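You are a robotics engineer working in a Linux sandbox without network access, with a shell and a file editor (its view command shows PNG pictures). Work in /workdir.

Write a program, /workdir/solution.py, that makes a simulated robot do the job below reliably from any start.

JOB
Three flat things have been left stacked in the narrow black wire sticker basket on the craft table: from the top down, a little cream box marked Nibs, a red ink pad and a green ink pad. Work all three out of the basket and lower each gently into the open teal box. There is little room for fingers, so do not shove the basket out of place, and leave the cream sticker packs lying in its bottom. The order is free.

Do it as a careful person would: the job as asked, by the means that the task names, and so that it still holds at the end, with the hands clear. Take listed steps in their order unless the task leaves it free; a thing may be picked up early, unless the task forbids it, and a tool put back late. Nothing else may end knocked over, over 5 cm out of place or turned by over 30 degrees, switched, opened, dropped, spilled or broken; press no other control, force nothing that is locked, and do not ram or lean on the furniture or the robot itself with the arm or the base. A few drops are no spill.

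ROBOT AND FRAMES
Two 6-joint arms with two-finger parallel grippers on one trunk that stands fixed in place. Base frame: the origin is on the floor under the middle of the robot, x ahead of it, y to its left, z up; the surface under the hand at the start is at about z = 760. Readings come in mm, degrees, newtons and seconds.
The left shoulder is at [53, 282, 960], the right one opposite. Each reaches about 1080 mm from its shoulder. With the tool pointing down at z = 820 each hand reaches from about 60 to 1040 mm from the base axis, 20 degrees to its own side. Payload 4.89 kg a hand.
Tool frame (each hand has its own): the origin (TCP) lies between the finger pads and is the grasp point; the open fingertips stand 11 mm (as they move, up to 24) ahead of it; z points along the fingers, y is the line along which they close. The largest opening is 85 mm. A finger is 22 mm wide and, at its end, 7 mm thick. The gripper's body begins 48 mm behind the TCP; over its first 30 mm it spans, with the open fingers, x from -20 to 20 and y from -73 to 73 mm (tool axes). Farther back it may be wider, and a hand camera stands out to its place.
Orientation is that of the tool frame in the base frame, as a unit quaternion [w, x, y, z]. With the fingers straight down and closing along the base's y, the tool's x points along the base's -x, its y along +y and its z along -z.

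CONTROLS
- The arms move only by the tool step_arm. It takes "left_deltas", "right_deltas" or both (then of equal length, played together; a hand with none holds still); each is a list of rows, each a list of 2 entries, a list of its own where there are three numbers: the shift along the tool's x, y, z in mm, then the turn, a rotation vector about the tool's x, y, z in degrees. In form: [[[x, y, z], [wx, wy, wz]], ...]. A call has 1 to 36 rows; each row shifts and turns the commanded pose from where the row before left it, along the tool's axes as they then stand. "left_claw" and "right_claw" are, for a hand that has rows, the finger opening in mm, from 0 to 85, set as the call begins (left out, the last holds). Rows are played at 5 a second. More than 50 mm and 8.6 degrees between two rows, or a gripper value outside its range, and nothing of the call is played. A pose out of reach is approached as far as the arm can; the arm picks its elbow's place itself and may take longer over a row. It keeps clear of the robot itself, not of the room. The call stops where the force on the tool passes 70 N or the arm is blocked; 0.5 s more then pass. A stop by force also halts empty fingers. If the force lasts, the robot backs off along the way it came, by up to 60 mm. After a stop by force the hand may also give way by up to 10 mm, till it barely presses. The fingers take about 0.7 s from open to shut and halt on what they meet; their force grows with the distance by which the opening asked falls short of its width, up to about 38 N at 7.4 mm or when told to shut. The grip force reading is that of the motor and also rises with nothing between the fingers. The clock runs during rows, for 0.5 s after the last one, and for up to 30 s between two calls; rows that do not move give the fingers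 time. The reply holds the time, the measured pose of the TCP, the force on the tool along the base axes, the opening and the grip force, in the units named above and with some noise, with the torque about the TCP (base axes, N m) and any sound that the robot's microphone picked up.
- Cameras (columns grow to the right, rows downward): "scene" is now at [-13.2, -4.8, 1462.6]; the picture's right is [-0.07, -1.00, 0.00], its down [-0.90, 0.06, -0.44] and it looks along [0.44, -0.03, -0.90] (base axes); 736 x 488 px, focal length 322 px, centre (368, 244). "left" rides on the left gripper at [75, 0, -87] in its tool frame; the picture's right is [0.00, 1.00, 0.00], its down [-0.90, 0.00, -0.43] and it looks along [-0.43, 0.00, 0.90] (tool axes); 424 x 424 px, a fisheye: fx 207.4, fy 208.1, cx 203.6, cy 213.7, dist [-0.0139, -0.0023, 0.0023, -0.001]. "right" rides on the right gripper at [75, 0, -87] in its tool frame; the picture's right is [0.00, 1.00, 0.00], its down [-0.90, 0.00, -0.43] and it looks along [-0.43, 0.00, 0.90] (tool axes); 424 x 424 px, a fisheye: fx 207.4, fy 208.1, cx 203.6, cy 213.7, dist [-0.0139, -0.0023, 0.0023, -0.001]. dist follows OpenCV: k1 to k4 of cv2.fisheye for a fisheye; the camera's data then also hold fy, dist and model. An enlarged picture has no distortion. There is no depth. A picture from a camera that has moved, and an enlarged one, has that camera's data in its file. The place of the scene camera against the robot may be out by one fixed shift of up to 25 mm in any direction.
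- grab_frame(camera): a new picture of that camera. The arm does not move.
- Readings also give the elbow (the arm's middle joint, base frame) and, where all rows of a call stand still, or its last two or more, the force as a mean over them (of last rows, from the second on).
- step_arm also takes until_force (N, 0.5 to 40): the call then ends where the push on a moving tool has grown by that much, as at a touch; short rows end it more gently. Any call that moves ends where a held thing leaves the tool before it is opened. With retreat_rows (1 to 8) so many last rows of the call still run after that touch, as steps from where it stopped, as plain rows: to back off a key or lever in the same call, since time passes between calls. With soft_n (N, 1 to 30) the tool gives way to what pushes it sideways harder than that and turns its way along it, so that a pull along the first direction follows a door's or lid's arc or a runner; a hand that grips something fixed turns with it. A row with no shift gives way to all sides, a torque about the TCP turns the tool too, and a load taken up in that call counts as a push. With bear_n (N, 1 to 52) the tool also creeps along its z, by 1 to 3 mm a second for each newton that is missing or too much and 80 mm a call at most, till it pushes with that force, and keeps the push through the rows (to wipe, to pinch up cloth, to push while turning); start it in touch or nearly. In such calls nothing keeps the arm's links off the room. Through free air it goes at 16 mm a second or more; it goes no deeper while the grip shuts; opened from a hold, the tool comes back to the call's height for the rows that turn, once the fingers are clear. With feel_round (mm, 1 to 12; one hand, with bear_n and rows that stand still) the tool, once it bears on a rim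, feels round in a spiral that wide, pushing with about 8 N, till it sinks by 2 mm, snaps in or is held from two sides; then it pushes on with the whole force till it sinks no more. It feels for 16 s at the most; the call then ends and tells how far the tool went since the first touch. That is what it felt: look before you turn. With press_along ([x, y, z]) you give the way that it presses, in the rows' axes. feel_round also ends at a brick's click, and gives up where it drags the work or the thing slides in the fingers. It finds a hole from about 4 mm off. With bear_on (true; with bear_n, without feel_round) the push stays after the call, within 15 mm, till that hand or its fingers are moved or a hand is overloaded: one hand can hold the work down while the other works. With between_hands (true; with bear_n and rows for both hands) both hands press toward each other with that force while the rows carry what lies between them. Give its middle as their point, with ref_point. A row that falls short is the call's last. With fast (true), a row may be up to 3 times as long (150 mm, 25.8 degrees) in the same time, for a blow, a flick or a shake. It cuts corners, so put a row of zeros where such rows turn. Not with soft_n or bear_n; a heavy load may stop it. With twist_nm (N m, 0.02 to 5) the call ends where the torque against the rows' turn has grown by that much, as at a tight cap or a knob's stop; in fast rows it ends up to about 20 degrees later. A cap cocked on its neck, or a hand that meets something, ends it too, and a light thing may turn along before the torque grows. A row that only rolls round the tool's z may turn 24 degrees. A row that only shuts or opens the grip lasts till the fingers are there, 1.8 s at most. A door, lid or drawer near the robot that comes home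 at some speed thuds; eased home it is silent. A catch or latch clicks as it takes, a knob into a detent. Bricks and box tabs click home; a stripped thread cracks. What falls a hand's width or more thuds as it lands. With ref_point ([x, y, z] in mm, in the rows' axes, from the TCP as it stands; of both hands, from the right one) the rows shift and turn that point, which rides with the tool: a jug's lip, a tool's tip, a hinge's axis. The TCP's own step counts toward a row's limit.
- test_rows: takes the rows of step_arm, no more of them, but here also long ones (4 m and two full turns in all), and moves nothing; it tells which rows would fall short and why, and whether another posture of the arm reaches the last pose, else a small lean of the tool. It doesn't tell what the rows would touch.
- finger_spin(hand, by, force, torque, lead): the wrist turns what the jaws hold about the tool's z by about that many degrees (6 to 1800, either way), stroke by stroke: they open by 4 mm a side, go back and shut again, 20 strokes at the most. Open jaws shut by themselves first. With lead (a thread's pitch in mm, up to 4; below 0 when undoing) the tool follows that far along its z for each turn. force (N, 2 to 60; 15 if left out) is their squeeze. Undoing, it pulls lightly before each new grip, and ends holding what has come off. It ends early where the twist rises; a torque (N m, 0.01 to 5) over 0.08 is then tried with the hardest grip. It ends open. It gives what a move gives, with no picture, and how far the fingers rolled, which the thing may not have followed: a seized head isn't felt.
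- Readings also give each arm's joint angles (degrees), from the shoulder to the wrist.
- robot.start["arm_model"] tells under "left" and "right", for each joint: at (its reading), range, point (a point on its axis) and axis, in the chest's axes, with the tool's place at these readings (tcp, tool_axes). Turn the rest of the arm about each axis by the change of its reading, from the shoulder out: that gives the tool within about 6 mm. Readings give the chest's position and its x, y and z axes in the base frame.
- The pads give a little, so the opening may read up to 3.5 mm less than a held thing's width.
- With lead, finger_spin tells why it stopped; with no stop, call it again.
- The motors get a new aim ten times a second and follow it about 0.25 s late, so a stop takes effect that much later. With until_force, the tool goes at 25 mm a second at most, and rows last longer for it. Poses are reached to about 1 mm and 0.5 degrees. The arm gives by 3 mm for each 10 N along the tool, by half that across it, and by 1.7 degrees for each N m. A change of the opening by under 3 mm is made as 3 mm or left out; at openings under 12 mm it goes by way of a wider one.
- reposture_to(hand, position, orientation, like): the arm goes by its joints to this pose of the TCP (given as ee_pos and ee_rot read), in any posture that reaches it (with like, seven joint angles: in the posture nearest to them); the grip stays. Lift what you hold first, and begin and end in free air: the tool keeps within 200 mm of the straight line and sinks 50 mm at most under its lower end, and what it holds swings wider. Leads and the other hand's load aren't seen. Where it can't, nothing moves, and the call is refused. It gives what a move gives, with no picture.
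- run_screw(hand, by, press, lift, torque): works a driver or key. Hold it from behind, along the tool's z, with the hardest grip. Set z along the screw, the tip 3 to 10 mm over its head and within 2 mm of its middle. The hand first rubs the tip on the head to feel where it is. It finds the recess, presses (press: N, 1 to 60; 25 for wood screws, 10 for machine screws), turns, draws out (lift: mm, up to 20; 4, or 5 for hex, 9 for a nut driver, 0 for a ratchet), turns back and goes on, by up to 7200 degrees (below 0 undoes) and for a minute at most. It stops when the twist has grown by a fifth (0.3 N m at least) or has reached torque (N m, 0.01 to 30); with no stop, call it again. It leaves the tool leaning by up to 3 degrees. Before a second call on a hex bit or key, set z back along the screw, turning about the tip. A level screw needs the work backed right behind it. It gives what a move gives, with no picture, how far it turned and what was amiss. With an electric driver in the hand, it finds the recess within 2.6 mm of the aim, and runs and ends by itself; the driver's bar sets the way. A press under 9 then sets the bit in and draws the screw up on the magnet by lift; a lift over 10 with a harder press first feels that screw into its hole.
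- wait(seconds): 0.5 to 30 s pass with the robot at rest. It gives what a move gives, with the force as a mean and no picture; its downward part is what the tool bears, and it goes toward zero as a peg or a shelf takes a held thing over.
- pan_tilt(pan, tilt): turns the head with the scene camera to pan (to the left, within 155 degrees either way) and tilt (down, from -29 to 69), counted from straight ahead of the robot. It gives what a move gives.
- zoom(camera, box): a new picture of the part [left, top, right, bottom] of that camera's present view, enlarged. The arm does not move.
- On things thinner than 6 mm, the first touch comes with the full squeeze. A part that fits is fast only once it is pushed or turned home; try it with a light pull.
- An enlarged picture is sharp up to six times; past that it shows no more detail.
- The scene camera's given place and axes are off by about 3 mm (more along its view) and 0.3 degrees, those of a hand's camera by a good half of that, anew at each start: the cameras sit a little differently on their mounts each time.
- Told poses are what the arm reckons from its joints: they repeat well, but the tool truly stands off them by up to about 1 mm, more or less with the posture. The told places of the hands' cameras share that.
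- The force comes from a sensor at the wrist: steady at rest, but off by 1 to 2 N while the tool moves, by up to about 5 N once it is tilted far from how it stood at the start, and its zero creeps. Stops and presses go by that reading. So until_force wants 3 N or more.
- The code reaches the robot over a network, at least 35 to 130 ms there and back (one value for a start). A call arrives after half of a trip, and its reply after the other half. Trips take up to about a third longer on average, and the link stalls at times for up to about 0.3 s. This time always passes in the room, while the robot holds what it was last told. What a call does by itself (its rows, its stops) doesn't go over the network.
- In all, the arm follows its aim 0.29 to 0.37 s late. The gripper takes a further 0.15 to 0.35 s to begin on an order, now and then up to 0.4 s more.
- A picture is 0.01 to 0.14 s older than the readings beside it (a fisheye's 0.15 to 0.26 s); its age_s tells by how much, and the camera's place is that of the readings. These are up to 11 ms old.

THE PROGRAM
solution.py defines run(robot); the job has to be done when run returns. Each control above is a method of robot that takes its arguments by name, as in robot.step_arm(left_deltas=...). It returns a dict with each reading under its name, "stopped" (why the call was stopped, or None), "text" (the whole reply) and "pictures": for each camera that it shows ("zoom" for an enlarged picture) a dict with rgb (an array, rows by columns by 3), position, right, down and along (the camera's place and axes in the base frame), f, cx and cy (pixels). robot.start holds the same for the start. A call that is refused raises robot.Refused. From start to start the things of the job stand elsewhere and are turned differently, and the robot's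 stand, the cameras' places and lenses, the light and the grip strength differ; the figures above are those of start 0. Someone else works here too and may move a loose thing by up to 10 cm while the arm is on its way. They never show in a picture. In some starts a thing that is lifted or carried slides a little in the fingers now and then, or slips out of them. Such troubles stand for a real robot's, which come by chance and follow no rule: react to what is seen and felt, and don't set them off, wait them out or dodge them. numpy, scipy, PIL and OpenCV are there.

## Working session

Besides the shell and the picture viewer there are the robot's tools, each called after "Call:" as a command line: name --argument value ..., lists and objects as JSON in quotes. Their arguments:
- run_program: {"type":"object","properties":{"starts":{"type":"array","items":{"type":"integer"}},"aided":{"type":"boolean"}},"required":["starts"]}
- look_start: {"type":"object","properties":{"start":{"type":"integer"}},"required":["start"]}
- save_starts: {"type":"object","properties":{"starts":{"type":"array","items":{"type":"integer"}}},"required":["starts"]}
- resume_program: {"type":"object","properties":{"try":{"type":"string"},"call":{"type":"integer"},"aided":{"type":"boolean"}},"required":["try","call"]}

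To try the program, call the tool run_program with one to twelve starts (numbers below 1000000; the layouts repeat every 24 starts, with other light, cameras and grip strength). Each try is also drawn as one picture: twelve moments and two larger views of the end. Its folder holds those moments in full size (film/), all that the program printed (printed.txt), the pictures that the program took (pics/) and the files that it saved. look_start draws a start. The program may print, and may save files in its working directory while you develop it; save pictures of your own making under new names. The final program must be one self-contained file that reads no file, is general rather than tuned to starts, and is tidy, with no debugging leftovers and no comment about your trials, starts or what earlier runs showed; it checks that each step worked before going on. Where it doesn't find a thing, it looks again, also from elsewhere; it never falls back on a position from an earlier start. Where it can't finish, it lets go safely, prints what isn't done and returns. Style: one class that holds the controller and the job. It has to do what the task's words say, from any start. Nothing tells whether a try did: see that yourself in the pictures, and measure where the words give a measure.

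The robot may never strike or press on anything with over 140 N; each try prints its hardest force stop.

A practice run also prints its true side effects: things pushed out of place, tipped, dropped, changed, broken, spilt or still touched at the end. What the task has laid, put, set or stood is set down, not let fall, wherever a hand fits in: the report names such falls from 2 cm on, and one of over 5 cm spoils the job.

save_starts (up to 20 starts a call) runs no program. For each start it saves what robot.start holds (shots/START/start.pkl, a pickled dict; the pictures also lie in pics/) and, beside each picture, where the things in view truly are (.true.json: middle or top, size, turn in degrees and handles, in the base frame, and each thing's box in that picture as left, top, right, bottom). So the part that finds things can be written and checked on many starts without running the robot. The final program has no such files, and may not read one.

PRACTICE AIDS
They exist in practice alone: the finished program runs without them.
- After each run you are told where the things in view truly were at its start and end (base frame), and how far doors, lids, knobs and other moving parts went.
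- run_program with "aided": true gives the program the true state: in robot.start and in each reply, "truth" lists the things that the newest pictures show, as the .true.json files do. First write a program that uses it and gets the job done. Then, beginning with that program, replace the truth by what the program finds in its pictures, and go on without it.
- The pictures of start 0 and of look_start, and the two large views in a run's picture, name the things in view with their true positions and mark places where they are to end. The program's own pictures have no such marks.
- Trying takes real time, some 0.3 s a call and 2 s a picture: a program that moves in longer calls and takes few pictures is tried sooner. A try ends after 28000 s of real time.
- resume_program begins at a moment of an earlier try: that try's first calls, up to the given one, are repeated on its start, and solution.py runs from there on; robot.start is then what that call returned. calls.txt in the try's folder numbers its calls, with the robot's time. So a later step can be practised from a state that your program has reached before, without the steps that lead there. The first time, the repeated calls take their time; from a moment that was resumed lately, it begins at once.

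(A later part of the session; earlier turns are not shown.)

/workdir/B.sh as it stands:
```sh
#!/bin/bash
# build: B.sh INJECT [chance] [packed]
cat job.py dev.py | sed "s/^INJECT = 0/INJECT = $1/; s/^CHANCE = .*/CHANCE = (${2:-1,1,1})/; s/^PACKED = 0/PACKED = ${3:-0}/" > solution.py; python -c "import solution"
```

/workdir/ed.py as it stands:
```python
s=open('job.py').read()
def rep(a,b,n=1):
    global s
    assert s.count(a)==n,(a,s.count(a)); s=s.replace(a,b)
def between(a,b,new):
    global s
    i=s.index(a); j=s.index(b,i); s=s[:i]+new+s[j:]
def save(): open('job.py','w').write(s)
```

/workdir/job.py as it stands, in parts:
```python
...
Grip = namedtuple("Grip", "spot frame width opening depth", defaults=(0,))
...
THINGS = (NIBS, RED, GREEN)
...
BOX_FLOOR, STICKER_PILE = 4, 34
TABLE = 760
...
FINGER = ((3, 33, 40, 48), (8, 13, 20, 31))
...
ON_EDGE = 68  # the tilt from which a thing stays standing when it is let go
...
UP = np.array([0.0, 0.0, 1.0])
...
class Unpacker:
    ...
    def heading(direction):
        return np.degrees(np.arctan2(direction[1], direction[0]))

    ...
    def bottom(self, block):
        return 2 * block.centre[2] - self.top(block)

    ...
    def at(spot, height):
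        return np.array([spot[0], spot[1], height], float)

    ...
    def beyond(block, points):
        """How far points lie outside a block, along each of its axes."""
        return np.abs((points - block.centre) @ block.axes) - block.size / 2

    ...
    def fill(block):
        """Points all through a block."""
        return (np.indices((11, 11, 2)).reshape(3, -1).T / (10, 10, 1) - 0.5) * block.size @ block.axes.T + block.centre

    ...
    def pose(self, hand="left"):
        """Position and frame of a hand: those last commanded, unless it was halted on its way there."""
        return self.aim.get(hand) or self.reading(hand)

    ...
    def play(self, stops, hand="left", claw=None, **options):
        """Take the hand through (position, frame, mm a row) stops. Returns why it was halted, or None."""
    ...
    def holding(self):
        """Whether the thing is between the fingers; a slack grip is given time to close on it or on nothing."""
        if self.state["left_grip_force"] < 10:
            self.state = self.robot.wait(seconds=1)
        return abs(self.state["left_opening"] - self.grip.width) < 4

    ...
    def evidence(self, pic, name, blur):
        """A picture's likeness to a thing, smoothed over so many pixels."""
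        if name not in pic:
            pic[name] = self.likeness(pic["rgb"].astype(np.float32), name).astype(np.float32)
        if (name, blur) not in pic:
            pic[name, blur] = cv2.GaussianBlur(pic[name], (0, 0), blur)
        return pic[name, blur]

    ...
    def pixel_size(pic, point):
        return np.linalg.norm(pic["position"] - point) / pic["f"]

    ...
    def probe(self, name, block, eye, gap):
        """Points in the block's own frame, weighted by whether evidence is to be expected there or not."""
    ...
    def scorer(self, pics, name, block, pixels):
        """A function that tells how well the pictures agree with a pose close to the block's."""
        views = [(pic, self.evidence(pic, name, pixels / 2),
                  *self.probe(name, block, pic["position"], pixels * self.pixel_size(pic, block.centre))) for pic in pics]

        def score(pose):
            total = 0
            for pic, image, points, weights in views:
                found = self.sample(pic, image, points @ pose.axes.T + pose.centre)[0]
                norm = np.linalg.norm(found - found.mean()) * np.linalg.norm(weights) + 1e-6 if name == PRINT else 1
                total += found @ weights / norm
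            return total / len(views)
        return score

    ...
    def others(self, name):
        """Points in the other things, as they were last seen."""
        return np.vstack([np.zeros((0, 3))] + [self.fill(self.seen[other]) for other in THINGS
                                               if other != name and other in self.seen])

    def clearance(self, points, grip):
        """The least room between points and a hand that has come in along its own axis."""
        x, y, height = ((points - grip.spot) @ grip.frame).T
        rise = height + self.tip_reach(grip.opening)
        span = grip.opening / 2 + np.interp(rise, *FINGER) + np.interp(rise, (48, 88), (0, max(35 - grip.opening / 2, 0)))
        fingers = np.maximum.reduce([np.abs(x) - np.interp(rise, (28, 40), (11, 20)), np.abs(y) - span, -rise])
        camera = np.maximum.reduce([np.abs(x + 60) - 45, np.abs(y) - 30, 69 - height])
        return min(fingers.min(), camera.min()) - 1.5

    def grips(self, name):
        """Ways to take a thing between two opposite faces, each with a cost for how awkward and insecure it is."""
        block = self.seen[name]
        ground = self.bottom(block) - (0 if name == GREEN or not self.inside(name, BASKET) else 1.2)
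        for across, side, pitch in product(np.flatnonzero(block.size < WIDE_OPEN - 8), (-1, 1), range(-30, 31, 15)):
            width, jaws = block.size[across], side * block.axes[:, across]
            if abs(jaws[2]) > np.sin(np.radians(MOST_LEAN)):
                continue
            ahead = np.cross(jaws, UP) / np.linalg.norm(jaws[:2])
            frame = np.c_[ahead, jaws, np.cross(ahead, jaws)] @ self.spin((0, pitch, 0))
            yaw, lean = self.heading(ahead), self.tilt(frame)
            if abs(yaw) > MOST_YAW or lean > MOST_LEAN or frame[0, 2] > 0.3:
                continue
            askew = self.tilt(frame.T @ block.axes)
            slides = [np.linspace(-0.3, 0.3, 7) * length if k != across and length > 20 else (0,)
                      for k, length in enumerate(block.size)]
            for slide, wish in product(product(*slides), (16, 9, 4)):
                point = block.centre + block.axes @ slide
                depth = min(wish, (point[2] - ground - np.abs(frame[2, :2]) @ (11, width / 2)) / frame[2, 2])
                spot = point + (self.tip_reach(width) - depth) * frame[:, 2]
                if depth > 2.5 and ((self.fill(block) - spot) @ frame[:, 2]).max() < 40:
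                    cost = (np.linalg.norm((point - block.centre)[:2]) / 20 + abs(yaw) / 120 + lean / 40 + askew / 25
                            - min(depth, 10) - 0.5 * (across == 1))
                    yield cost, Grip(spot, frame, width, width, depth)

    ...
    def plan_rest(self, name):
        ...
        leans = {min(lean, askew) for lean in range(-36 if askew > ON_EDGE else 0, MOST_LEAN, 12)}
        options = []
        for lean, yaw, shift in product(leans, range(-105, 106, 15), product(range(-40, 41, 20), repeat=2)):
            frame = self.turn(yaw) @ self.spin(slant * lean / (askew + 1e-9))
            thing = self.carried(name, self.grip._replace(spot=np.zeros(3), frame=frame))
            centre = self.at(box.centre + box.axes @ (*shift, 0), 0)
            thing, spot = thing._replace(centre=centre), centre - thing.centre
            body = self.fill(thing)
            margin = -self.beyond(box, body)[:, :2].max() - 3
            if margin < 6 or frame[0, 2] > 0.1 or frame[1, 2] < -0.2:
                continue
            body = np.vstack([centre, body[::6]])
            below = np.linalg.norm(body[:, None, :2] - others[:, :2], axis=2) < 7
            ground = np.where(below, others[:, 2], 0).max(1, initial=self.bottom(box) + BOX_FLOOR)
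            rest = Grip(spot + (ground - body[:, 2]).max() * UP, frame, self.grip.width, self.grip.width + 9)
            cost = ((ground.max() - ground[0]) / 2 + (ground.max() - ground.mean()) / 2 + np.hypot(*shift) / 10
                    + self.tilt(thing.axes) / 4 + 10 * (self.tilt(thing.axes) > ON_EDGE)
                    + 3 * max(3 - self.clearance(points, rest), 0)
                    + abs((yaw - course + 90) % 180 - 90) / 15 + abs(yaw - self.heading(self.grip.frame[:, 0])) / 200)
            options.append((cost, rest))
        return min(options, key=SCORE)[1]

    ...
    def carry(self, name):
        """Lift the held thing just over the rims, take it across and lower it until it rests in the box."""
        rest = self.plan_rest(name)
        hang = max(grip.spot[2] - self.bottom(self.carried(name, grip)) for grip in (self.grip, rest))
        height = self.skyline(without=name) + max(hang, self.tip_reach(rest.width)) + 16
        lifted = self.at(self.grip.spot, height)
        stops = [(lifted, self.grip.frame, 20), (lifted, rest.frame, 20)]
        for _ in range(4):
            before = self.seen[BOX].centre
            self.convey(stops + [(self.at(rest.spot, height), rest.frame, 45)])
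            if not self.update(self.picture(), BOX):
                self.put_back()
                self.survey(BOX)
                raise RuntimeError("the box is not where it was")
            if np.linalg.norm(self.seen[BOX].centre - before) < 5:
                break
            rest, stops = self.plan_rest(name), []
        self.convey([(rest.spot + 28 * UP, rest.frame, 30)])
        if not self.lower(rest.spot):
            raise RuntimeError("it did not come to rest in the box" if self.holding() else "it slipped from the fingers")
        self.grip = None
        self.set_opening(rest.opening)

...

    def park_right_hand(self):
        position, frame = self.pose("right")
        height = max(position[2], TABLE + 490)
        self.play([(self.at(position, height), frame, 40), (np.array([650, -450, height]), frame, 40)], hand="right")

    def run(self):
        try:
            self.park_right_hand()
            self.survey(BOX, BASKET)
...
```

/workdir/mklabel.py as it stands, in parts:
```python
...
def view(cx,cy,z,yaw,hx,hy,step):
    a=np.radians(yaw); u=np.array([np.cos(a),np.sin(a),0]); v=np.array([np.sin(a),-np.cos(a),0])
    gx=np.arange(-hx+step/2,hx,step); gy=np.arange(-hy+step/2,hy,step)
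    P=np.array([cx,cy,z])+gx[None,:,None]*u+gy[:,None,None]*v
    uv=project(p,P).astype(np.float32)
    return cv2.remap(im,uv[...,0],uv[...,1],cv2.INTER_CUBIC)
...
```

```bash
cd /workdir; python - <<'E'
exec(open('ed.py').read())
rep('''        views = [(pic, self.evidence(pic, name, pixels / 2),
                  *self.probe(name, block, pic["position"], pixels * self.pixel_size(pic, block.centre))) for pic in pics]
''','''        views = [(pic, self.evidence(pic, name, pixels / 2),
                  *self.probe(name, block, pic["position"], pixels * self.pixel_size(pic, block.centre)))
                 for pic in pics]
''')
rep('''        span = grip.opening / 2 + np.interp(rise, *FINGER) + np.interp(rise, (48, 88), (0, max(35 - grip.opening / 2, 0)))
''','''        knuckles = np.interp(rise, (48, 88), (0, max(35 - grip.opening / 2, 0)))
        span = grip.opening / 2 + np.interp(rise, *FINGER) + knuckles
''')
between('''            margin = -self.beyond(box, body)''','''            options.append((cost, rest))''','''            if self.beyond(box, body)[:, :2].max() > -9 or frame[0, 2] > 0.1 or frame[1, 2] < -0.2:
                continue
            body = np.vstack([centre, body[::6]])
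            below = np.linalg.norm(body[:, None, :2] - others[:, :2], axis=2) < 7
            ground = np.where(below, others[:, 2], 0).max(1, initial=self.bottom(box) + BOX_FLOOR)
            rest = Grip(spot + (ground - body[:, 2]).max() * UP, frame, self.grip.width, self.grip.width + 9)
            tilt, overhang = self.tilt(thing.axes), ground.max() - (ground[0] + ground.mean()) / 2
            cramp = max(3 - self.clearance(points, rest), 0)
            off_course, turning = abs((yaw - course + 90) % 180 - 90), abs(yaw - self.heading(self.grip.frame[:, 0]))
            cost = (overhang + tilt / 4 + 10 * (tilt > ON_EDGE) + 3 * cramp + np.hypot(*shift) / 10
                    + off_course / 15 + turning / 200)
''')
rep('''        block = self.seen[name]
        return any(other.centre[2] > block.centre[2] + 8 and self.beyond(block, self.fill(other))[:, :2].max(1).min() < -5
                   for other in (self.seen[other] for other in THINGS if other in self.seen and other not in self.packed))
''','''        block = self.seen[name]
        loose = [self.seen[other] for other in THINGS if other in self.seen and other not in self.packed]
        above = [other for other in loose if other.centre[2] > block.centre[2] + 8]
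        return any(self.beyond(block, self.fill(other))[:, :2].max(1).min() < -5 for other in above)
''')
rep('''                raise RuntimeError("it did not come to rest in the box" if self.holding() else "it slipped from the fingers")
'''[4:],'''            raise RuntimeError("it did not come to rest" if self.holding() else "it slipped from the fingers")
''')
rep('''    def park_right_hand(self):
        position, frame = self.pose("right")
        height = max(position[2], TABLE + 490)
        self.play([(self.at(position, height), frame, 40), (np.array([650, -450, height]), frame, 40)], hand="right")
''','''    def park_right_hand(self):
        """Take the idle hand up and aside, out of the left arm's way and the head's view."""
        position, frame = self.pose("right")
        height = max(position[2], TABLE + 490)
        halted = self.play([(self.at(spot, height), frame, 40) for spot in (position, (650, -450))], hand="right")
        if halted:
            raise RuntimeError(halted)
''')
save()
E
awk 'length>120 {print FILENAME":"FNR": "length}' job.py; ./B.sh 0 0,0,0 0
```

```text
(no output)
```

Call:
run_program --starts '[96,97,98,99,100,101,102,103,104,105,106,107]' --aided true

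```text
start 96: the program ran to its end; ended at 169 s after 117 calls; force stops 0; side effects: none; picture: runs/043_start96/film.png
truly, at the start (base frame, mm): tin of nibs middle [370.0, 180.0, 830.0], turned 90.0 degrees; open gift box middle [449.0, -156.0, 800.0], turned 177.0 degrees; red ink pad middle [370.0, 180.0, 814.0], turned -180.0 degrees; green ink pad middle [370.0, 180.0, 799.0], turned -180.0 degrees; corner rounder lever middle [404.0, -354.0, 1082.0], turned to -0.0 degrees (shut 0.0, open 82.0); corner rounder ram middle [422.0, -400.0, 987.0], slid to -0.0 (shut 0.0, open 70.0); sage notebook middle [600.0, 164.0, 864.0], turned 128.0 degrees; sage notebook middle [610.0, 171.0, 864.0], turned 128.0 degrees; sage notebook middle [620.0, 179.0, 864.0], turned 128.0 degrees; box of push pins middle [510.0, 210.0, 787.0], turned 95.0 degrees; wire basket middle [375.0, 175.0, 795.0], turned 90.0 degrees; corner rounder die middle [422.0, -400.0, 872.0], slid to -0.0 (shut 0.0, open 34.0); wire easel middle [611.0, 172.0, 825.0], turned 128.0 degrees; sticker pack middle [375.0, 175.0, 785.0], turned 90.0 degrees; thick notebook middle [655.0, 15.0, 877.0], turned 100.0 degrees; sticker pack middle [375.0, 175.0, 771.0], turned 88.0 degrees
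truly, at the end (base frame, mm): tin of nibs middle [443.0, -179.0, 772.0], turned 22.0 degrees; open gift box middle [443.0, -187.0, 800.0], turned -174.0 degrees; red ink pad middle [444.0, -190.0, 787.0], turned 105.0 degrees; green ink pad middle [444.0, -186.0, 802.0], turned 105.0 degrees; corner rounder lever middle [404.0, -354.0, 1082.0], turned to -0.0 degrees (shut 0.0, open 82.0); corner rounder ram middle [422.0, -400.0, 987.0], slid to -0.0 (shut 0.0, open 70.0); thick notebook middle [655.0, 15.0, 877.0], turned 100.0 degrees; corner rounder die middle [422.0, -400.0, 872.0], slid to -0.0 (shut 0.0, open 34.0); eyelet setter lever middle [394.0, -584.0, 1068.0], turned to -0.0 degrees (shut 0.0, open 82.0); corner rounder middle [419.0, -400.0, 869.0], turned 90.0 degrees; sage notebook middle [600.0, 164.0, 864.0], turned 128.0 degrees; sage notebook middle [610.0, 171.0, 864.0], turned 128.0 degrees; sage notebook middle [620.0, 179.0, 864.0], turned 128.0 degrees; wire basket middle [375.0, 180.0, 795.0], turned 90.0 degrees; sticker pack middle [376.0, 183.0, 785.0], turned 90.0 degrees; sticker pack middle [376.0, 183.0, 771.0], turned 88.0 degrees
truly, parts that move: corner rounder lever turns from 0 (shut) to 82 (open) degrees: -0 at the start, -0 to -0 on the way, -0 at the end; corner rounder ram slides from 0 (shut) to 70 (open) mm: -0 at the start, -0 to -0 on the way, -0 at the end; corner rounder die slides from 0 (shut) to 34 (open) mm: -0 at the start, -0 to -0 on the way, -0 at the end; eyelet setter lever turns from 0 (shut) to 82 (open) degrees: -0 at the start, -0 to -0 on the way, -0 at the end; eyelet setter ram slides from 0 (shut) to 70 (open) mm: -0 at the start, -0 to -0 on the way, -0 at the end; eyelet setter die slides from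 0 (shut) to 34 (open) mm: -0 at the start, -0 to -0 on the way, -0 at the end
red ink pad: it slipped from the fingers; looking again
All three things lie in the teal box.
t 169.1 | t slide6@875 | r LEFT@[ 445. -135.  873.] | r | g slide3@873

start 97: the program ran to its end; ended at 136 s after 94 calls; force stops 0; side effects: none; picture: runs/043_start97/film.png
truly, at the start (base frame, mm): tin of nibs middle [370.0, 130.0, 830.0], turned 90.0 degrees; open gift box middle [422.0, -86.0, 800.0], turned -94.0 degrees; red ink pad middle [370.0, 130.0, 814.0], turned -180.0 degrees; green ink pad middle [370.0, 130.0, 799.0], turned -180.0 degrees; thick notebook middle [655.0, -35.0, 877.0], turned 100.0 degrees; corner rounder lever middle [404.0, -404.0, 1082.0], turned to -0.0 degrees (shut 0.0, open 82.0); sage notebook middle [620.0, 129.0, 864.0], turned 128.0 degrees; corner rounder ram middle [422.0, -450.0, 987.0], slid to -0.0 (shut 0.0, open 70.0); sage notebook middle [610.0, 121.0, 864.0], turned 128.0 degrees; sage notebook middle [600.0, 114.0, 864.0], turned 128.0 degrees; box of push pins middle [510.0, 160.0, 787.0], turned 95.0 degrees; corner rounder die middle [422.0, -450.0, 872.0], slid to -0.0 (shut 0.0, open 34.0); wire easel middle [611.0, 122.0, 825.0], turned 128.0 degrees; floral planner middle [812.0, 375.0, 650.0], turned 174.0 degrees; floral planner middle [810.0, 356.0, 650.0], turned 174.0 degrees; floral planner middle [808.0, 336.0, 650.0], turned 174.0 degrees
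truly, at the end (base frame, mm): tin of nibs middle [420.0, -87.0, 772.0], turned 15.0 degrees; open gift box middle [422.0, -86.0, 800.0], turned -94.0 degrees; red ink pad middle [422.0, -85.0, 787.0], turned 105.0 degrees; green ink pad middle [422.0, -84.0, 802.0], turned 105.0 degrees; sage notebook middle [600.0, 114.0, 864.0], turned 128.0 degrees; thick notebook middle [655.0, -35.0, 877.0], turned 100.0 degrees; wire basket middle [375.0, 125.0, 795.0], turned 90.0 degrees; sticker pack middle [375.0, 126.0, 785.0], turned 90.0 degrees; sage notebook middle [610.0, 121.0, 864.0], turned 128.0 degrees; sticker pack middle [375.0, 126.0, 771.0], turned 88.0 degrees; sage notebook middle [620.0, 129.0, 864.0], turned 128.0 degrees; box of push pins middle [510.0, 160.0, 787.0], turned 95.0 degrees; corner rounder lever middle [404.0, -404.0, 1082.0], turned to -0.0 degrees (shut 0.0, open 82.0); wire easel middle [611.0, 122.0, 825.0], turned 128.0 degrees; corner rounder ram middle [422.0, -450.0, 987.0], slid to -0.0 (shut 0.0, open 70.0); eyelet setter lever middle [394.0, -634.0, 1068.0], turned to -0.0 degrees (shut 0.0, open 82.0)
truly, parts that move: corner rounder lever turns from 0 (shut) to 82 (open) degrees: -0 at the start, -0 to -0 on the way, -0 at the end; corner rounder ram slides from 0 (shut) to 70 (open) mm: -0 at the start, -0 to -0 on the way, -0 at the end; corner rounder die slides from 0 (shut) to 34 (open) mm: -0 at the start, -0 to -0 on the way, -0 at the end; eyelet setter ram slides from 0 (shut) to 70 (open) mm: -0 at the start, -0 to -0 on the way, -0 at the end; eyelet setter lever turns from 0 (shut) to 82 (open) degrees: -0 at the start, -0 to -0 on the way, -0 at the end
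All three things lie in the teal box.
t 136.0 | t | r | g slide7@875

start 98: the program ran to its end; ended at 213 s after 147 calls; force stops 0; side effects: none; picture: runs/043_start98/film.png
truly, at the start (base frame, mm): tin of nibs middle [370.0, 180.0, 830.0], turned 90.0 degrees; open gift box middle [459.0, -132.0, 800.0], turned 170.0 degrees; red ink pad middle [370.0, 180.0, 814.0], turned -180.0 degrees; green ink pad middle [370.0, 180.0, 799.0], turned -180.0 degrees; corner rounder lever middle [404.0, -354.0, 1082.0], turned to -0.0 degrees (shut 0.0, open 82.0); sage notebook middle [620.0, 179.0, 864.0], turned 128.0 degrees; sage notebook middle [610.0, 171.0, 864.0], turned 128.0 degrees; sage notebook middle [600.0, 164.0, 864.0], turned 128.0 degrees; corner rounder ram middle [422.0, -400.0, 987.0], slid to -0.0 (shut 0.0, open 70.0); thick notebook middle [655.0, 15.0, 877.0], turned 100.0 degrees; box of push pins middle [510.0, 210.0, 787.0], turned 95.0 degrees; wire easel middle [611.0, 172.0, 825.0], turned 128.0 degrees; corner rounder die middle [422.0, -400.0, 872.0], slid to -0.0 (shut 0.0, open 34.0); wire basket middle [375.0, 175.0, 795.0], turned 90.0 degrees; sticker pack middle [375.0, 175.0, 785.0], turned 90.0 degrees; sticker pack middle [375.0, 175.0, 771.0], turned 88.0 degrees
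truly, at the end (base frame, mm): tin of nibs middle [460.0, -138.0, 772.0], turned 15.0 degrees; open gift box middle [459.0, -132.0, 800.0], turned 170.0 degrees; red ink pad middle [457.0, -135.0, 787.0], turned 105.0 degrees; green ink pad middle [459.0, -133.0, 802.0], turned 105.0 degrees; thick notebook middle [655.0, 15.0, 877.0], turned 100.0 degrees; corner rounder lever middle [404.0, -354.0, 1082.0], turned to -0.0 degrees (shut 0.0, open 82.0); sage notebook middle [600.0, 164.0, 864.0], turned 128.0 degrees; sage notebook middle [610.0, 171.0, 864.0], turned 128.0 degrees; sage notebook middle [620.0, 179.0, 864.0], turned 128.0 degrees; corner rounder ram middle [422.0, -400.0, 987.0], slid to -0.0 (shut 0.0, open 70.0); sticker pack middle [376.0, 173.0, 785.0], turned 91.0 degrees; wire basket middle [375.0, 175.0, 795.0], turned 90.0 degrees; eyelet setter lever middle [394.0, -584.0, 1068.0], turned to -0.0 degrees (shut 0.0, open 82.0); sticker pack middle [376.0, 173.0, 771.0], turned 88.0 degrees; box of push pins middle [510.0, 210.0, 787.0], turned 95.0 degrees; corner rounder die middle [422.0, -400.0, 872.0], slid to -0.0 (shut 0.0, open 34.0)
truly, parts that move: corner rounder lever turns from 0 (shut) to 82 (open) degrees: -0 at the start, -0 to -0 on the way, -0 at the end; corner rounder ram slides from 0 (shut) to 70 (open) mm: -0 at the start, -0 to -0 on the way, -0 at the end; corner rounder die slides from 0 (shut) to 34 (open) mm: -0 at the start, -0 to -0 on the way, -0 at the end; eyelet setter lever turns from 0 (shut) to 82 (open) degrees: -0 at the start, -0 to -0 on the way, -0 at the end; eyelet setter ram slides from 0 (shut) to 70 (open) mm: -0 at the start, -0 to -0 on the way, -0 at the end
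green ink pad: it slipped from the fingers; looking again
green ink pad: it slipped from the fingers; looking again
green ink pad: it slipped from the fingers; looking again
All three things lie in the teal box.
t 213.4 | t slide4@874 | r slide2@819 | g LEFT@[369. 179. 873.] | g LEFT@[372. 178. 874.] | g LEFT@[370. 176. 876.] | g slide5@836

start 99: the program ran to its end; ended at 142 s after 96 calls; force stops 0; side effects: none; picture: runs/043_start99/film.png
truly, at the start (base frame, mm): tin of nibs middle [320.0, 130.0, 830.0], turned 90.0 degrees; open gift box middle [412.0, -163.0, 800.0], turned 90.0 degrees; red ink pad middle [320.0, 130.0, 814.0], turned -180.0 degrees; green ink pad middle [320.0, 130.0, 799.0], turned -180.0 degrees; thick notebook middle [605.0, -35.0, 877.0], turned 100.0 degrees; sage notebook middle [570.0, 129.0, 864.0], turned 128.0 degrees; sage notebook middle [560.0, 121.0, 864.0], turned 128.0 degrees; sage notebook middle [550.0, 114.0, 864.0], turned 128.0 degrees; corner rounder lever middle [354.0, -404.0, 1082.0], turned to -0.0 degrees (shut 0.0, open 82.0); wire easel middle [561.0, 122.0, 825.0], turned 128.0 degrees; memo pad middle [700.0, -390.0, 764.0], turned 86.0 degrees; box of push pins middle [460.0, 160.0, 787.0], turned 95.0 degrees; corner rounder ram middle [372.0, -450.0, 987.0], slid to -0.0 (shut 0.0, open 70.0); corner rounder die middle [372.0, -450.0, 872.0], slid to -0.0 (shut 0.0, open 34.0); memo pad middle [710.0, -500.0, 764.0], turned 89.0 degrees; corner rounder middle [369.0, -450.0, 869.0], turned 90.0 degrees
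truly, at the end (base frame, mm): tin of nibs middle [414.0, -162.0, 772.0], turned 15.0 degrees; open gift box middle [412.0, -163.0, 800.0], turned 90.0 degrees; red ink pad middle [411.0, -165.0, 787.0], turned 105.0 degrees; green ink pad middle [411.0, -165.0, 802.0], turned 105.0 degrees; thick notebook middle [605.0, -35.0, 877.0], turned 100.0 degrees; sage notebook middle [550.0, 114.0, 864.0], turned 128.0 degrees; sage notebook middle [560.0, 121.0, 864.0], turned 128.0 degrees; sage notebook middle [570.0, 129.0, 864.0], turned 128.0 degrees; corner rounder lever middle [354.0, -404.0, 1082.0], turned to -0.0 degrees (shut 0.0, open 82.0); wire basket middle [325.0, 125.0, 795.0], turned 90.0 degrees; sticker pack middle [325.0, 126.0, 785.0], turned 90.0 degrees; sticker pack middle [325.0, 126.0, 771.0], turned 87.0 degrees; box of push pins middle [460.0, 160.0, 787.0], turned 95.0 degrees; wire easel middle [561.0, 122.0, 825.0], turned 128.0 degrees; corner rounder ram middle [372.0, -450.0, 987.0], slid to -0.0 (shut 0.0, open 70.0); corner rounder die middle [372.0, -450.0, 872.0], slid to -0.0 (shut 0.0, open 34.0)
truly, parts that move: corner rounder lever turns from 0 (shut) to 82 (open) degrees: -0 at the start, -0 to -0 on the way, -0 at the end; corner rounder ram slides from 0 (shut) to 70 (open) mm: -0 at the start, -0 to -0 on the way, -0 at the end; corner rounder die slides from 0 (shut) to 34 (open) mm: -0 at the start, -0 to -0 on the way, -0 at the end; eyelet setter lever turns from 0 (shut) to 82 (open) degrees: -0 at the start, -0 to -0 on the way, -0 at the end
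All three things lie in the teal box.
t 142.3 | t slide10@874 | r | g

start 100: the program ran to its end; ended at 172 s after 117 calls; force stops 0; side effects: none; picture: runs/043_start100/film.png
truly, at the start (base frame, mm): tin of nibs middle [370.0, 80.0, 830.0], turned 90.0 degrees; open gift box middle [393.0, -173.0, 800.0], turned -68.0 degrees; red ink pad middle [370.0, 80.0, 814.0], turned -180.0 degrees; green ink pad middle [370.0, 80.0, 799.0], turned -180.0 degrees; sage notebook middle [610.0, 71.0, 864.0], turned 128.0 degrees; sage notebook middle [620.0, 79.0, 864.0], turned 128.0 degrees; sage notebook middle [600.0, 64.0, 864.0], turned 128.0 degrees; corner rounder lever middle [404.0, -454.0, 1082.0], turned to -0.0 degrees (shut 0.0, open 82.0); thick notebook middle [655.0, -85.0, 877.0], turned 100.0 degrees; corner rounder ram middle [422.0, -500.0, 987.0], slid to -0.0 (shut 0.0, open 70.0); box of push pins middle [510.0, 110.0, 787.0], turned 95.0 degrees; wire easel middle [610.0, 72.0, 825.0], turned 128.0 degrees; wire basket middle [375.0, 75.0, 795.0], turned 90.0 degrees; sticker pack middle [375.0, 75.0, 785.0], turned 90.0 degrees; corner rounder die middle [423.0, -500.0, 872.0], slid to -0.0 (shut 0.0, open 34.0); sticker pack middle [375.0, 75.0, 771.0], turned 88.0 degrees
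truly, at the end (base frame, mm): tin of nibs middle [392.0, -174.0, 772.0], turned 0.0 degrees; open gift box middle [393.0, -173.0, 800.0], turned -69.0 degrees; red ink pad middle [390.0, -173.0, 787.0], turned 90.0 degrees; green ink pad middle [391.0, -168.0, 802.0], turned -90.0 degrees; wire basket middle [375.0, 76.0, 795.0], turned 90.0 degrees; sticker pack middle [376.0, 78.0, 785.0], turned 90.0 degrees; thick notebook middle [655.0, -85.0, 877.0], turned 100.0 degrees; corner rounder lever middle [404.0, -454.0, 1082.0], turned to -0.0 degrees (shut 0.0, open 82.0); sticker pack middle [375.0, 78.0, 771.0], turned 88.0 degrees; sage notebook middle [600.0, 64.0, 864.0], turned 128.0 degrees; sage notebook middle [610.0, 71.0, 864.0], turned 128.0 degrees; sage notebook middle [620.0, 79.0, 864.0], turned 128.0 degrees; box of push pins middle [510.0, 110.0, 787.0], turned 95.0 degrees; corner rounder ram middle [422.0, -500.0, 987.0], slid to -0.0 (shut 0.0, open 70.0); wire easel middle [610.0, 72.0, 825.0], turned 128.0 degrees; eyelet setter lever middle [395.0, -684.0, 1068.0], turned to -0.0 degrees (shut 0.0, open 82.0)
truly, parts that move: corner rounder lever turns from 0 (shut) to 82 (open) degrees: -0 at the start, -0 to -0 on the way, -0 at the end; corner rounder ram slides from 0 (shut) to 70 (open) mm: -0 at the start, -0 to -0 on the way, -0 at the end; corner rounder die slides from 0 (shut) to 34 (open) mm: -0 at the start, -0 to -0 on the way, -0 at the end; eyelet setter lever turns from 0 (shut) to 82 (open) degrees: -0 at the start, -0 to -0 on the way, -0 at the end
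red ink pad: it slipped from the fingers; looking again
All three things lie in the teal box.
t 171.7 | t | r slide6@874 slide6@820 LEFT@[ 391. -172.  818.] slide12@819 | r slide7@803 | g slide5@873 slide3@835

start 101: the program ran to its end; ended at 138 s after 92 calls; force stops 0; side effects: none; picture: runs/043_start101/film.png
truly, at the start (base frame, mm): tin of nibs middle [320.0, 130.0, 830.0], turned 90.0 degrees; open gift box middle [350.0, -90.0, 800.0], turned 30.0 degrees; red ink pad middle [320.0, 130.0, 814.0], turned -180.0 degrees; green ink pad middle [320.0, 130.0, 799.0], turned -180.0 degrees; thick notebook middle [605.0, -35.0, 877.0], turned 100.0 degrees; sage notebook middle [570.0, 129.0, 864.0], turned 128.0 degrees; sage notebook middle [560.0, 121.0, 864.0], turned 128.0 degrees; sage notebook middle [550.0, 114.0, 864.0], turned 128.0 degrees; corner rounder lever middle [354.0, -404.0, 1082.0], turned to -0.0 degrees (shut 0.0, open 82.0); corner rounder ram middle [372.0, -450.0, 987.0], slid to -0.0 (shut 0.0, open 70.0); memo pad middle [700.0, -390.0, 764.0], turned 86.0 degrees; box of push pins middle [460.0, 160.0, 787.0], turned 95.0 degrees; wire easel middle [561.0, 122.0, 825.0], turned 128.0 degrees; corner rounder die middle [372.0, -450.0, 872.0], slid to -0.0 (shut 0.0, open 34.0); memo pad middle [710.0, -500.0, 764.0], turned 89.0 degrees; wooden gift tag middle [570.0, -530.0, 762.0], turned 90.0 degrees
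truly, at the end (base frame, mm): tin of nibs middle [346.0, -96.0, 772.0], turned 0.0 degrees; open gift box middle [350.0, -90.0, 800.0], turned 30.0 degrees; red ink pad middle [348.0, -94.0, 787.0], turned 105.0 degrees; green ink pad middle [348.0, -92.0, 802.0], turned 105.0 degrees; wire basket middle [325.0, 125.0, 795.0], turned 90.0 degrees; sticker pack middle [326.0, 126.0, 785.0], turned 90.0 degrees; sticker pack middle [325.0, 126.0, 771.0], turned 87.0 degrees; sage notebook middle [550.0, 114.0, 864.0], turned 128.0 degrees; thick notebook middle [605.0, -35.0, 877.0], turned 100.0 degrees; sage notebook middle [560.0, 121.0, 864.0], turned 128.0 degrees; sage notebook middle [570.0, 129.0, 864.0], turned 128.0 degrees; box of push pins middle [460.0, 160.0, 787.0], turned 95.0 degrees; corner rounder lever middle [354.0, -404.0, 1082.0], turned to -0.0 degrees (shut 0.0, open 82.0); wire easel middle [561.0, 122.0, 825.0], turned 128.0 degrees; corner rounder ram middle [372.0, -450.0, 987.0], slid to -0.0 (shut 0.0, open 70.0); eyelet setter lever middle [344.0, -634.0, 1068.0], turned to -0.0 degrees (shut 0.0, open 82.0)
truly, parts that move: corner rounder lever turns from 0 (shut) to 82 (open) degrees: -0 at the start, -0 to -0 on the way, -0 at the end; corner rounder ram slides from 0 (shut) to 70 (open) mm: -0 at the start, -0 to -0 on the way, -0 at the end; corner rounder die slides from 0 (shut) to 34 (open) mm: -0 at the start, -0 to -0 on the way, -0 at the end; eyelet setter lever turns from 0 (shut) to 82 (open) degrees: -0 at the start, -0 to -0 on the way, -0 at the end
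All three things lie in the teal box.
t 138.2 | t | r | g

start 102: the program ran to its end; ended at 138 s after 92 calls; force stops 0; side effects: none; picture: runs/043_start102/film.png
truly, at the start (base frame, mm): tin of nibs middle [320.0, 130.0, 830.0], turned 90.0 degrees; open gift box middle [452.0, -147.0, 800.0], turned 16.0 degrees; red ink pad middle [320.0, 130.0, 814.0], turned -180.0 degrees; green ink pad middle [320.0, 130.0, 799.0], turned -180.0 degrees; corner rounder lever middle [354.0, -404.0, 1082.0], turned to -0.0 degrees (shut 0.0, open 82.0); corner rounder ram middle [372.0, -450.0, 987.0], slid to -0.0 (shut 0.0, open 70.0); sage notebook middle [570.0, 129.0, 864.0], turned 128.0 degrees; sage notebook middle [560.0, 121.0, 864.0], turned 128.0 degrees; thick notebook middle [605.0, -35.0, 877.0], turned 100.0 degrees; sage notebook middle [550.0, 114.0, 864.0], turned 128.0 degrees; corner rounder die middle [372.0, -450.0, 872.0], slid to -0.0 (shut 0.0, open 34.0); box of push pins middle [460.0, 160.0, 787.0], turned 95.0 degrees; wire easel middle [561.0, 122.0, 825.0], turned 128.0 degrees; corner rounder middle [369.0, -450.0, 869.0], turned 90.0 degrees; memo pad middle [700.0, -390.0, 764.0], turned 86.0 degrees
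truly, at the end (base frame, mm): tin of nibs middle [453.0, -151.0, 772.0], turned 30.0 degrees; open gift box middle [452.0, -147.0, 800.0], turned 16.0 degrees; red ink pad middle [452.0, -148.0, 787.0], turned 120.0 degrees; green ink pad middle [452.0, -149.0, 802.0], turned 120.0 degrees; thick notebook middle [605.0, -35.0, 877.0], turned 100.0 degrees; sage notebook middle [550.0, 114.0, 864.0], turned 128.0 degrees; sage notebook middle [560.0, 121.0, 864.0], turned 128.0 degrees; sage notebook middle [570.0, 129.0, 864.0], turned 128.0 degrees; wire easel middle [561.0, 122.0, 825.0], turned 128.0 degrees; box of push pins middle [460.0, 160.0, 787.0], turned 95.0 degrees; wire basket middle [325.0, 125.0, 795.0], turned 90.0 degrees; sticker pack middle [325.0, 125.0, 785.0], turned 90.0 degrees; sticker pack middle [325.0, 125.0, 771.0], turned 87.0 degrees; corner rounder lever middle [354.0, -404.0, 1082.0], turned to -0.0 degrees (shut 0.0, open 82.0); corner rounder ram middle [372.0, -450.0, 987.0], slid to -0.0 (shut 0.0, open 70.0); eyelet setter lever middle [344.0, -634.0, 1068.0], turned to -0.0 degrees (shut 0.0, open 82.0)
truly, parts that move: corner rounder lever turns from 0 (shut) to 82 (open) degrees: -0 at the start, -0 to -0 on the way, -0 at the end; corner rounder ram slides from 0 (shut) to 70 (open) mm: -0 at the start, -0 to -0 on the way, -0 at the end; corner rounder die slides from 0 (shut) to 34 (open) mm: -0 at the start, -0 to -0 on the way, -0 at the end; eyelet setter lever turns from 0 (shut) to 82 (open) degrees: -0 at the start, -0 to -0 on the way, -0 at the end
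All three things lie in the teal box.
t 138.1 | t | r | g

start 103: the program ran to its end; ended at 138 s after 92 calls; force stops 0; side effects: none; picture: runs/043_start103/film.png
truly, at the start (base frame, mm): tin of nibs middle [320.0, 130.0, 830.0], turned 90.0 degrees; open gift box middle [422.0, -175.0, 800.0], turned -145.0 degrees; red ink pad middle [320.0, 130.0, 814.0], turned -180.0 degrees; green ink pad middle [320.0, 130.0, 799.0], turned -180.0 degrees; corner rounder lever middle [354.0, -404.0, 1082.0], turned to -0.0 degrees (shut 0.0, open 82.0); corner rounder ram middle [372.0, -450.0, 987.0], slid to -0.0 (shut 0.0, open 70.0); thick notebook middle [605.0, -35.0, 877.0], turned 100.0 degrees; sage notebook middle [570.0, 129.0, 864.0], turned 128.0 degrees; sage notebook middle [560.0, 121.0, 864.0], turned 128.0 degrees; sage notebook middle [550.0, 114.0, 864.0], turned 128.0 degrees; corner rounder die middle [372.0, -450.0, 872.0], slid to -0.0 (shut 0.0, open 34.0); corner rounder middle [369.0, -450.0, 869.0], turned 90.0 degrees; memo pad middle [700.0, -390.0, 764.0], turned 86.0 degrees; box of push pins middle [460.0, 160.0, 787.0], turned 95.0 degrees; wire easel middle [561.0, 122.0, 825.0], turned 128.0 degrees; wooden gift tag middle [570.0, -530.0, 762.0], turned 90.0 degrees
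truly, at the end (base frame, mm): tin of nibs middle [418.0, -178.0, 772.0], turned 15.0 degrees; open gift box middle [422.0, -175.0, 800.0], turned -145.0 degrees; red ink pad middle [421.0, -177.0, 787.0], turned 105.0 degrees; green ink pad middle [421.0, -178.0, 802.0], turned 105.0 degrees; thick notebook middle [605.0, -35.0, 877.0], turned 100.0 degrees; sage notebook middle [550.0, 114.0, 864.0], turned 128.0 degrees; sage notebook middle [560.0, 121.0, 864.0], turned 128.0 degrees; corner rounder lever middle [354.0, -404.0, 1082.0], turned to -0.0 degrees (shut 0.0, open 82.0); sage notebook middle [570.0, 129.0, 864.0], turned 128.0 degrees; wire basket middle [325.0, 125.0, 795.0], turned 90.0 degrees; sticker pack middle [325.0, 126.0, 785.0], turned 90.0 degrees; corner rounder ram middle [372.0, -450.0, 987.0], slid to -0.0 (shut 0.0, open 70.0); sticker pack middle [325.0, 126.0, 771.0], turned 88.0 degrees; box of push pins middle [460.0, 160.0, 787.0], turned 95.0 degrees; wire easel middle [561.0, 122.0, 825.0], turned 128.0 degrees; corner rounder die middle [372.0, -450.0, 872.0], slid to -0.0 (shut 0.0, open 34.0)
truly, parts that move: corner rounder lever turns from 0 (shut) to 82 (open) degrees: -0 at the start, -0 to -0 on the way, -0 at the end; corner rounder ram slides from 0 (shut) to 70 (open) mm: -0 at the start, -0 to -0 on the way, -0 at the end; corner rounder die slides from 0 (shut) to 34 (open) mm: -0 at the start, -0 to -0 on the way, -0 at the end; eyelet setter lever turns from 0 (shut) to 82 (open) degrees: -0 at the start, -0 to -0 on the way, -0 at the end
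All three things lie in the teal box.
t 137.6 | t slide4@876 | r | g

start 104: the program ran to its end; ended at 145 s after 92 calls; force stops 0; side effects: none; picture: runs/043_start104/film.png
truly, at the start (base frame, mm): tin of nibs middle [320.0, 130.0, 830.0], turned 90.0 degrees; open gift box middle [437.0, -229.0, 800.0], turned -119.0 degrees; red ink pad middle [320.0, 130.0, 814.0], turned -180.0 degrees; green ink pad middle [320.0, 130.0, 799.0], turned -180.0 degrees; corner rounder lever middle [354.0, -404.0, 1082.0], turned to -0.0 degrees (shut 0.0, open 82.0); corner rounder ram middle [372.0, -450.0, 987.0], slid to -0.0 (shut 0.0, open 70.0); corner rounder die middle [372.0, -450.0, 872.0], slid to -0.0 (shut 0.0, open 34.0); sage notebook middle [570.0, 129.0, 864.0], turned 128.0 degrees; sage notebook middle [560.0, 121.0, 864.0], turned 128.0 degrees; sage notebook middle [550.0, 114.0, 864.0], turned 128.0 degrees; thick notebook middle [605.0, -35.0, 877.0], turned 100.0 degrees; corner rounder middle [369.0, -450.0, 869.0], turned 90.0 degrees; box of push pins middle [460.0, 160.0, 787.0], turned 95.0 degrees; eyelet setter lever middle [344.0, -634.0, 1068.0], turned to -0.0 degrees (shut 0.0, open 82.0); wire easel middle [561.0, 122.0, 825.0], turned 128.0 degrees; memo pad middle [700.0, -390.0, 764.0], turned 86.0 degrees
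truly, at the end (base frame, mm): tin of nibs middle [438.0, -233.0, 772.0], turned 15.0 degrees; open gift box middle [437.0, -229.0, 800.0], turned -119.0 degrees; red ink pad middle [436.0, -233.0, 787.0], turned 105.0 degrees; green ink pad middle [436.0, -230.0, 802.0], turned 105.0 degrees; thick notebook middle [605.0, -35.0, 877.0], turned 100.0 degrees; corner rounder lever middle [354.0, -404.0, 1082.0], turned to -0.0 degrees (shut 0.0, open 82.0); corner rounder ram middle [372.0, -450.0, 987.0], slid to -0.0 (shut 0.0, open 70.0); corner rounder die middle [372.0, -450.0, 872.0], slid to -0.0 (shut 0.0, open 34.0); sage notebook middle [550.0, 114.0, 864.0], turned 128.0 degrees; sage notebook middle [560.0, 121.0, 864.0], turned 128.0 degrees; sage notebook middle [570.0, 129.0, 864.0], turned 128.0 degrees; corner rounder middle [369.0, -450.0, 869.0], turned 90.0 degrees; wire basket middle [325.0, 126.0, 795.0], turned 90.0 degrees; sticker pack middle [326.0, 127.0, 785.0], turned 90.0 degrees; wire easel middle [561.0, 122.0, 825.0], turned 128.0 degrees; sticker pack middle [325.0, 127.0, 771.0], turned 88.0 degrees
truly, parts that move: corner rounder lever turns from 0 (shut) to 82 (open) degrees: -0 at the start, -0 to -0 on the way, -0 at the end; corner rounder ram slides from 0 (shut) to 70 (open) mm: -0 at the start, -0 to -0 on the way, -0 at the end; corner rounder die slides from 0 (shut) to 34 (open) mm: -0 at the start, -0 to -0 on the way, -0 at the end; eyelet setter lever turns from 0 (shut) to 82 (open) degrees: -0 at the start, -0 to -0 on the way, -0 at the end; eyelet setter die slides from 0 (shut) to 34 (open) mm: -0 at the start, -0 to -0 on the way, -0 at the end; eyelet setter ram slides from 0 (shut) to 70 (open) mm: -0 at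 the start, -0 to -0 on the way, -0 at the end
All three things lie in the teal box.
t 144.5 | t | r | g

start 105: the program ran to its end; ended at 139 s after 92 calls; force stops 0; side effects: none; picture: runs/043_start105/film.png
truly, at the start (base frame, mm): tin of nibs middle [320.0, 130.0, 830.0], turned 90.0 degrees; open gift box middle [403.0, -189.0, 800.0], turned -138.0 degrees; red ink pad middle [320.0, 130.0, 814.0], turned -180.0 degrees; green ink pad middle [320.0, 130.0, 799.0], turned -180.0 degrees; thick notebook middle [605.0, -35.0, 877.0], turned 100.0 degrees; sage notebook middle [570.0, 129.0, 864.0], turned 128.0 degrees; sage notebook middle [560.0, 121.0, 864.0], turned 128.0 degrees; sage notebook middle [550.0, 114.0, 864.0], turned 128.0 degrees; corner rounder lever middle [354.0, -404.0, 1082.0], turned to -0.0 degrees (shut 0.0, open 82.0); box of push pins middle [460.0, 160.0, 787.0], turned 95.0 degrees; memo pad middle [700.0, -390.0, 764.0], turned 86.0 degrees; corner rounder ram middle [372.0, -450.0, 987.0], slid to -0.0 (shut 0.0, open 70.0); wire easel middle [561.0, 122.0, 825.0], turned 128.0 degrees; wire basket middle [325.0, 125.0, 795.0], turned 90.0 degrees; sticker pack middle [325.0, 125.0, 785.0], turned 90.0 degrees; corner rounder die middle [372.0, -450.0, 872.0], slid to -0.0 (shut 0.0, open 34.0)
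truly, at the end (base frame, mm): tin of nibs middle [402.0, -191.0, 772.0], turned 15.0 degrees; open gift box middle [403.0, -189.0, 800.0], turned -138.0 degrees; red ink pad middle [402.0, -190.0, 787.0], turned 105.0 degrees; green ink pad middle [402.0, -191.0, 802.0], turned 105.0 degrees; thick notebook middle [605.0, -35.0, 877.0], turned 100.0 degrees; corner rounder lever middle [354.0, -404.0, 1082.0], turned to -0.0 degrees (shut 0.0, open 82.0); sage notebook middle [550.0, 114.0, 864.0], turned 128.0 degrees; sage notebook middle [560.0, 121.0, 864.0], turned 128.0 degrees; corner rounder ram middle [372.0, -450.0, 987.0], slid to -0.0 (shut 0.0, open 70.0); sage notebook middle [570.0, 129.0, 864.0], turned 128.0 degrees; wire basket middle [325.0, 127.0, 795.0], turned 90.0 degrees; sticker pack middle [325.0, 127.0, 785.0], turned 90.0 degrees; sticker pack middle [325.0, 127.0, 771.0], turned 88.0 degrees; corner rounder die middle [372.0, -450.0, 872.0], slid to -0.0 (shut 0.0, open 34.0); box of push pins middle [460.0, 160.0, 787.0], turned 95.0 degrees; wire easel middle [561.0, 122.0, 825.0], turned 128.0 degrees
truly, parts that move: corner rounder lever turns from 0 (shut) to 82 (open) degrees: -0 at the start, -0 to -0 on the way, -0 at the end; corner rounder ram slides from 0 (shut) to 70 (open) mm: -0 at the start, -0 to -0 on the way, -0 at the end; corner rounder die slides from 0 (shut) to 34 (open) mm: -0 at the start, -0 to -0 on the way, -0 at the end; eyelet setter lever turns from 0 (shut) to 82 (open) degrees: -0 at the start, -0 to -0 on the way, -0 at the end
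All three things lie in the teal box.
t 138.6 | t | r | g

start 106: the program ran to its end; ended at 165 s after 122 calls; force stops 0; side effects: none; picture: runs/043_start106/film.png
truly, at the start (base frame, mm): tin of nibs middle [320.0, 130.0, 830.0], turned 90.0 degrees; open gift box middle [402.0, -86.0, 800.0], turned 21.0 degrees; red ink pad middle [320.0, 130.0, 814.0], turned -180.0 degrees; green ink pad middle [320.0, 130.0, 799.0], turned -180.0 degrees; thick notebook middle [605.0, -35.0, 877.0], turned 100.0 degrees; sage notebook middle [570.0, 129.0, 864.0], turned 128.0 degrees; sage notebook middle [560.0, 121.0, 864.0], turned 128.0 degrees; sage notebook middle [550.0, 114.0, 864.0], turned 128.0 degrees; corner rounder lever middle [354.0, -404.0, 1082.0], turned to -0.0 degrees (shut 0.0, open 82.0); box of push pins middle [460.0, 160.0, 787.0], turned 95.0 degrees; corner rounder ram middle [372.0, -450.0, 987.0], slid to -0.0 (shut 0.0, open 70.0); wire easel middle [561.0, 122.0, 825.0], turned 128.0 degrees; corner rounder die middle [372.0, -450.0, 872.0], slid to -0.0 (shut 0.0, open 34.0); wire basket middle [325.0, 125.0, 795.0], turned 90.0 degrees; sticker pack middle [325.0, 125.0, 785.0], turned 90.0 degrees; sticker pack middle [325.0, 125.0, 771.0], turned 88.0 degrees
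truly, at the end (base frame, mm): tin of nibs middle [404.0, -87.0, 772.0], turned 15.0 degrees; open gift box middle [404.0, -87.0, 800.0], turned 21.0 degrees; red ink pad middle [402.0, -88.0, 787.0], turned 104.0 degrees; green ink pad middle [408.0, -83.0, 802.0], turned 105.0 degrees; thick notebook middle [605.0, -35.0, 877.0], turned 100.0 degrees; sage notebook middle [550.0, 114.0, 864.0], turned 128.0 degrees; sage notebook middle [560.0, 121.0, 864.0], turned 128.0 degrees; sage notebook middle [570.0, 129.0, 864.0], turned 128.0 degrees; wire basket middle [325.0, 126.0, 795.0], turned 90.0 degrees; sticker pack middle [325.0, 126.0, 785.0], turned 90.0 degrees; box of push pins middle [460.0, 160.0, 787.0], turned 95.0 degrees; sticker pack middle [325.0, 126.0, 771.0], turned 88.0 degrees; wire easel middle [561.0, 122.0, 825.0], turned 128.0 degrees; corner rounder lever middle [354.0, -404.0, 1082.0], turned to -0.0 degrees (shut 0.0, open 82.0); corner rounder ram middle [372.0, -450.0, 987.0], slid to -0.0 (shut 0.0, open 70.0); eyelet setter lever middle [344.0, -634.0, 1068.0], turned to -0.0 degrees (shut 0.0, open 82.0)
truly, parts that move: corner rounder lever turns from 0 (shut) to 82 (open) degrees: -0 at the start, -0 to -0 on the way, -0 at the end; corner rounder ram slides from 0 (shut) to 70 (open) mm: -0 at the start, -0 to -0 on the way, -0 at the end; corner rounder die slides from 0 (shut) to 34 (open) mm: -0 at the start, -0 to -0 on the way, -0 at the end; eyelet setter lever turns from 0 (shut) to 82 (open) degrees: -0 at the start, -0 to -0 on the way, -0 at the end
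green ink pad: it slipped from the fingers; looking again
All three things lie in the teal box.
t 164.6 | t | r slide7@873 | g LEFT@[396. -69. 873.] | g

start 107: the program ran to its end; ended at 130 s after 93 calls; force stops 0; side effects: none; picture: runs/043_start107/film.png
truly, at the start (base frame, mm): tin of nibs middle [370.0, 130.0, 830.0], turned 90.0 degrees; open gift box middle [410.0, -109.0, 800.0], turned -98.0 degrees; red ink pad middle [370.0, 130.0, 814.0], turned -180.0 degrees; green ink pad middle [370.0, 130.0, 799.0], turned -180.0 degrees; corner rounder lever middle [404.0, -404.0, 1082.0], turned to -0.0 degrees (shut 0.0, open 82.0); thick notebook middle [655.0, -35.0, 877.0], turned 100.0 degrees; sage notebook middle [620.0, 129.0, 864.0], turned 128.0 degrees; corner rounder ram middle [422.0, -450.0, 987.0], slid to -0.0 (shut 0.0, open 70.0); sage notebook middle [610.0, 121.0, 864.0], turned 128.0 degrees; sage notebook middle [600.0, 114.0, 864.0], turned 128.0 degrees; corner rounder die middle [422.0, -450.0, 872.0], slid to -0.0 (shut 0.0, open 34.0); box of push pins middle [510.0, 160.0, 787.0], turned 95.0 degrees; wire easel middle [611.0, 122.0, 825.0], turned 128.0 degrees; corner rounder middle [419.0, -450.0, 869.0], turned 90.0 degrees; floral planner middle [810.0, 356.0, 650.0], turned 174.0 degrees; floral planner middle [808.0, 336.0, 650.0], turned 174.0 degrees
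truly, at the end (base frame, mm): tin of nibs middle [408.0, -111.0, 772.0], turned 15.0 degrees; open gift box middle [410.0, -109.0, 800.0], turned -98.0 degrees; red ink pad middle [411.0, -111.0, 787.0], turned 105.0 degrees; green ink pad middle [409.0, -109.0, 802.0], turned 105.0 degrees; thick notebook middle [655.0, -35.0, 877.0], turned 100.0 degrees; wire basket middle [375.0, 125.0, 795.0], turned 90.0 degrees; sticker pack middle [375.0, 125.0, 785.0], turned 90.0 degrees; sage notebook middle [600.0, 114.0, 864.0], turned 128.0 degrees; sticker pack middle [375.0, 125.0, 771.0], turned 88.0 degrees; sage notebook middle [610.0, 121.0, 864.0], turned 128.0 degrees; corner rounder lever middle [404.0, -404.0, 1082.0], turned to -0.0 degrees (shut 0.0, open 82.0); sage notebook middle [620.0, 129.0, 864.0], turned 128.0 degrees; box of push pins middle [510.0, 160.0, 787.0], turned 95.0 degrees; wire easel middle [611.0, 122.0, 825.0], turned 128.0 degrees; corner rounder ram middle [422.0, -450.0, 987.0], slid to -0.0 (shut 0.0, open 70.0); eyelet setter lever middle [394.0, -634.0, 1068.0], turned to -0.0 degrees (shut 0.0, open 82.0)
truly, parts that move: corner rounder lever turns from 0 (shut) to 82 (open) degrees: -0 at the start, -0 to -0 on the way, -0 at the end; corner rounder ram slides from 0 (shut) to 70 (open) mm: -0 at the start, -0 to -0 on the way, -0 at the end; corner rounder die slides from 0 (shut) to 34 (open) mm: -0 at the start, -0 to -0 on the way, -0 at the end; eyelet setter lever turns from 0 (shut) to 82 (open) degrees: -0 at the start, -0 to -0 on the way, -0 at the end; eyelet setter ram slides from 0 (shut) to 70 (open) mm: -0 at the start, -0 to -0 on the way, -0 at the end
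All three things lie in the teal box.
t 130.0 | t | r | g
```

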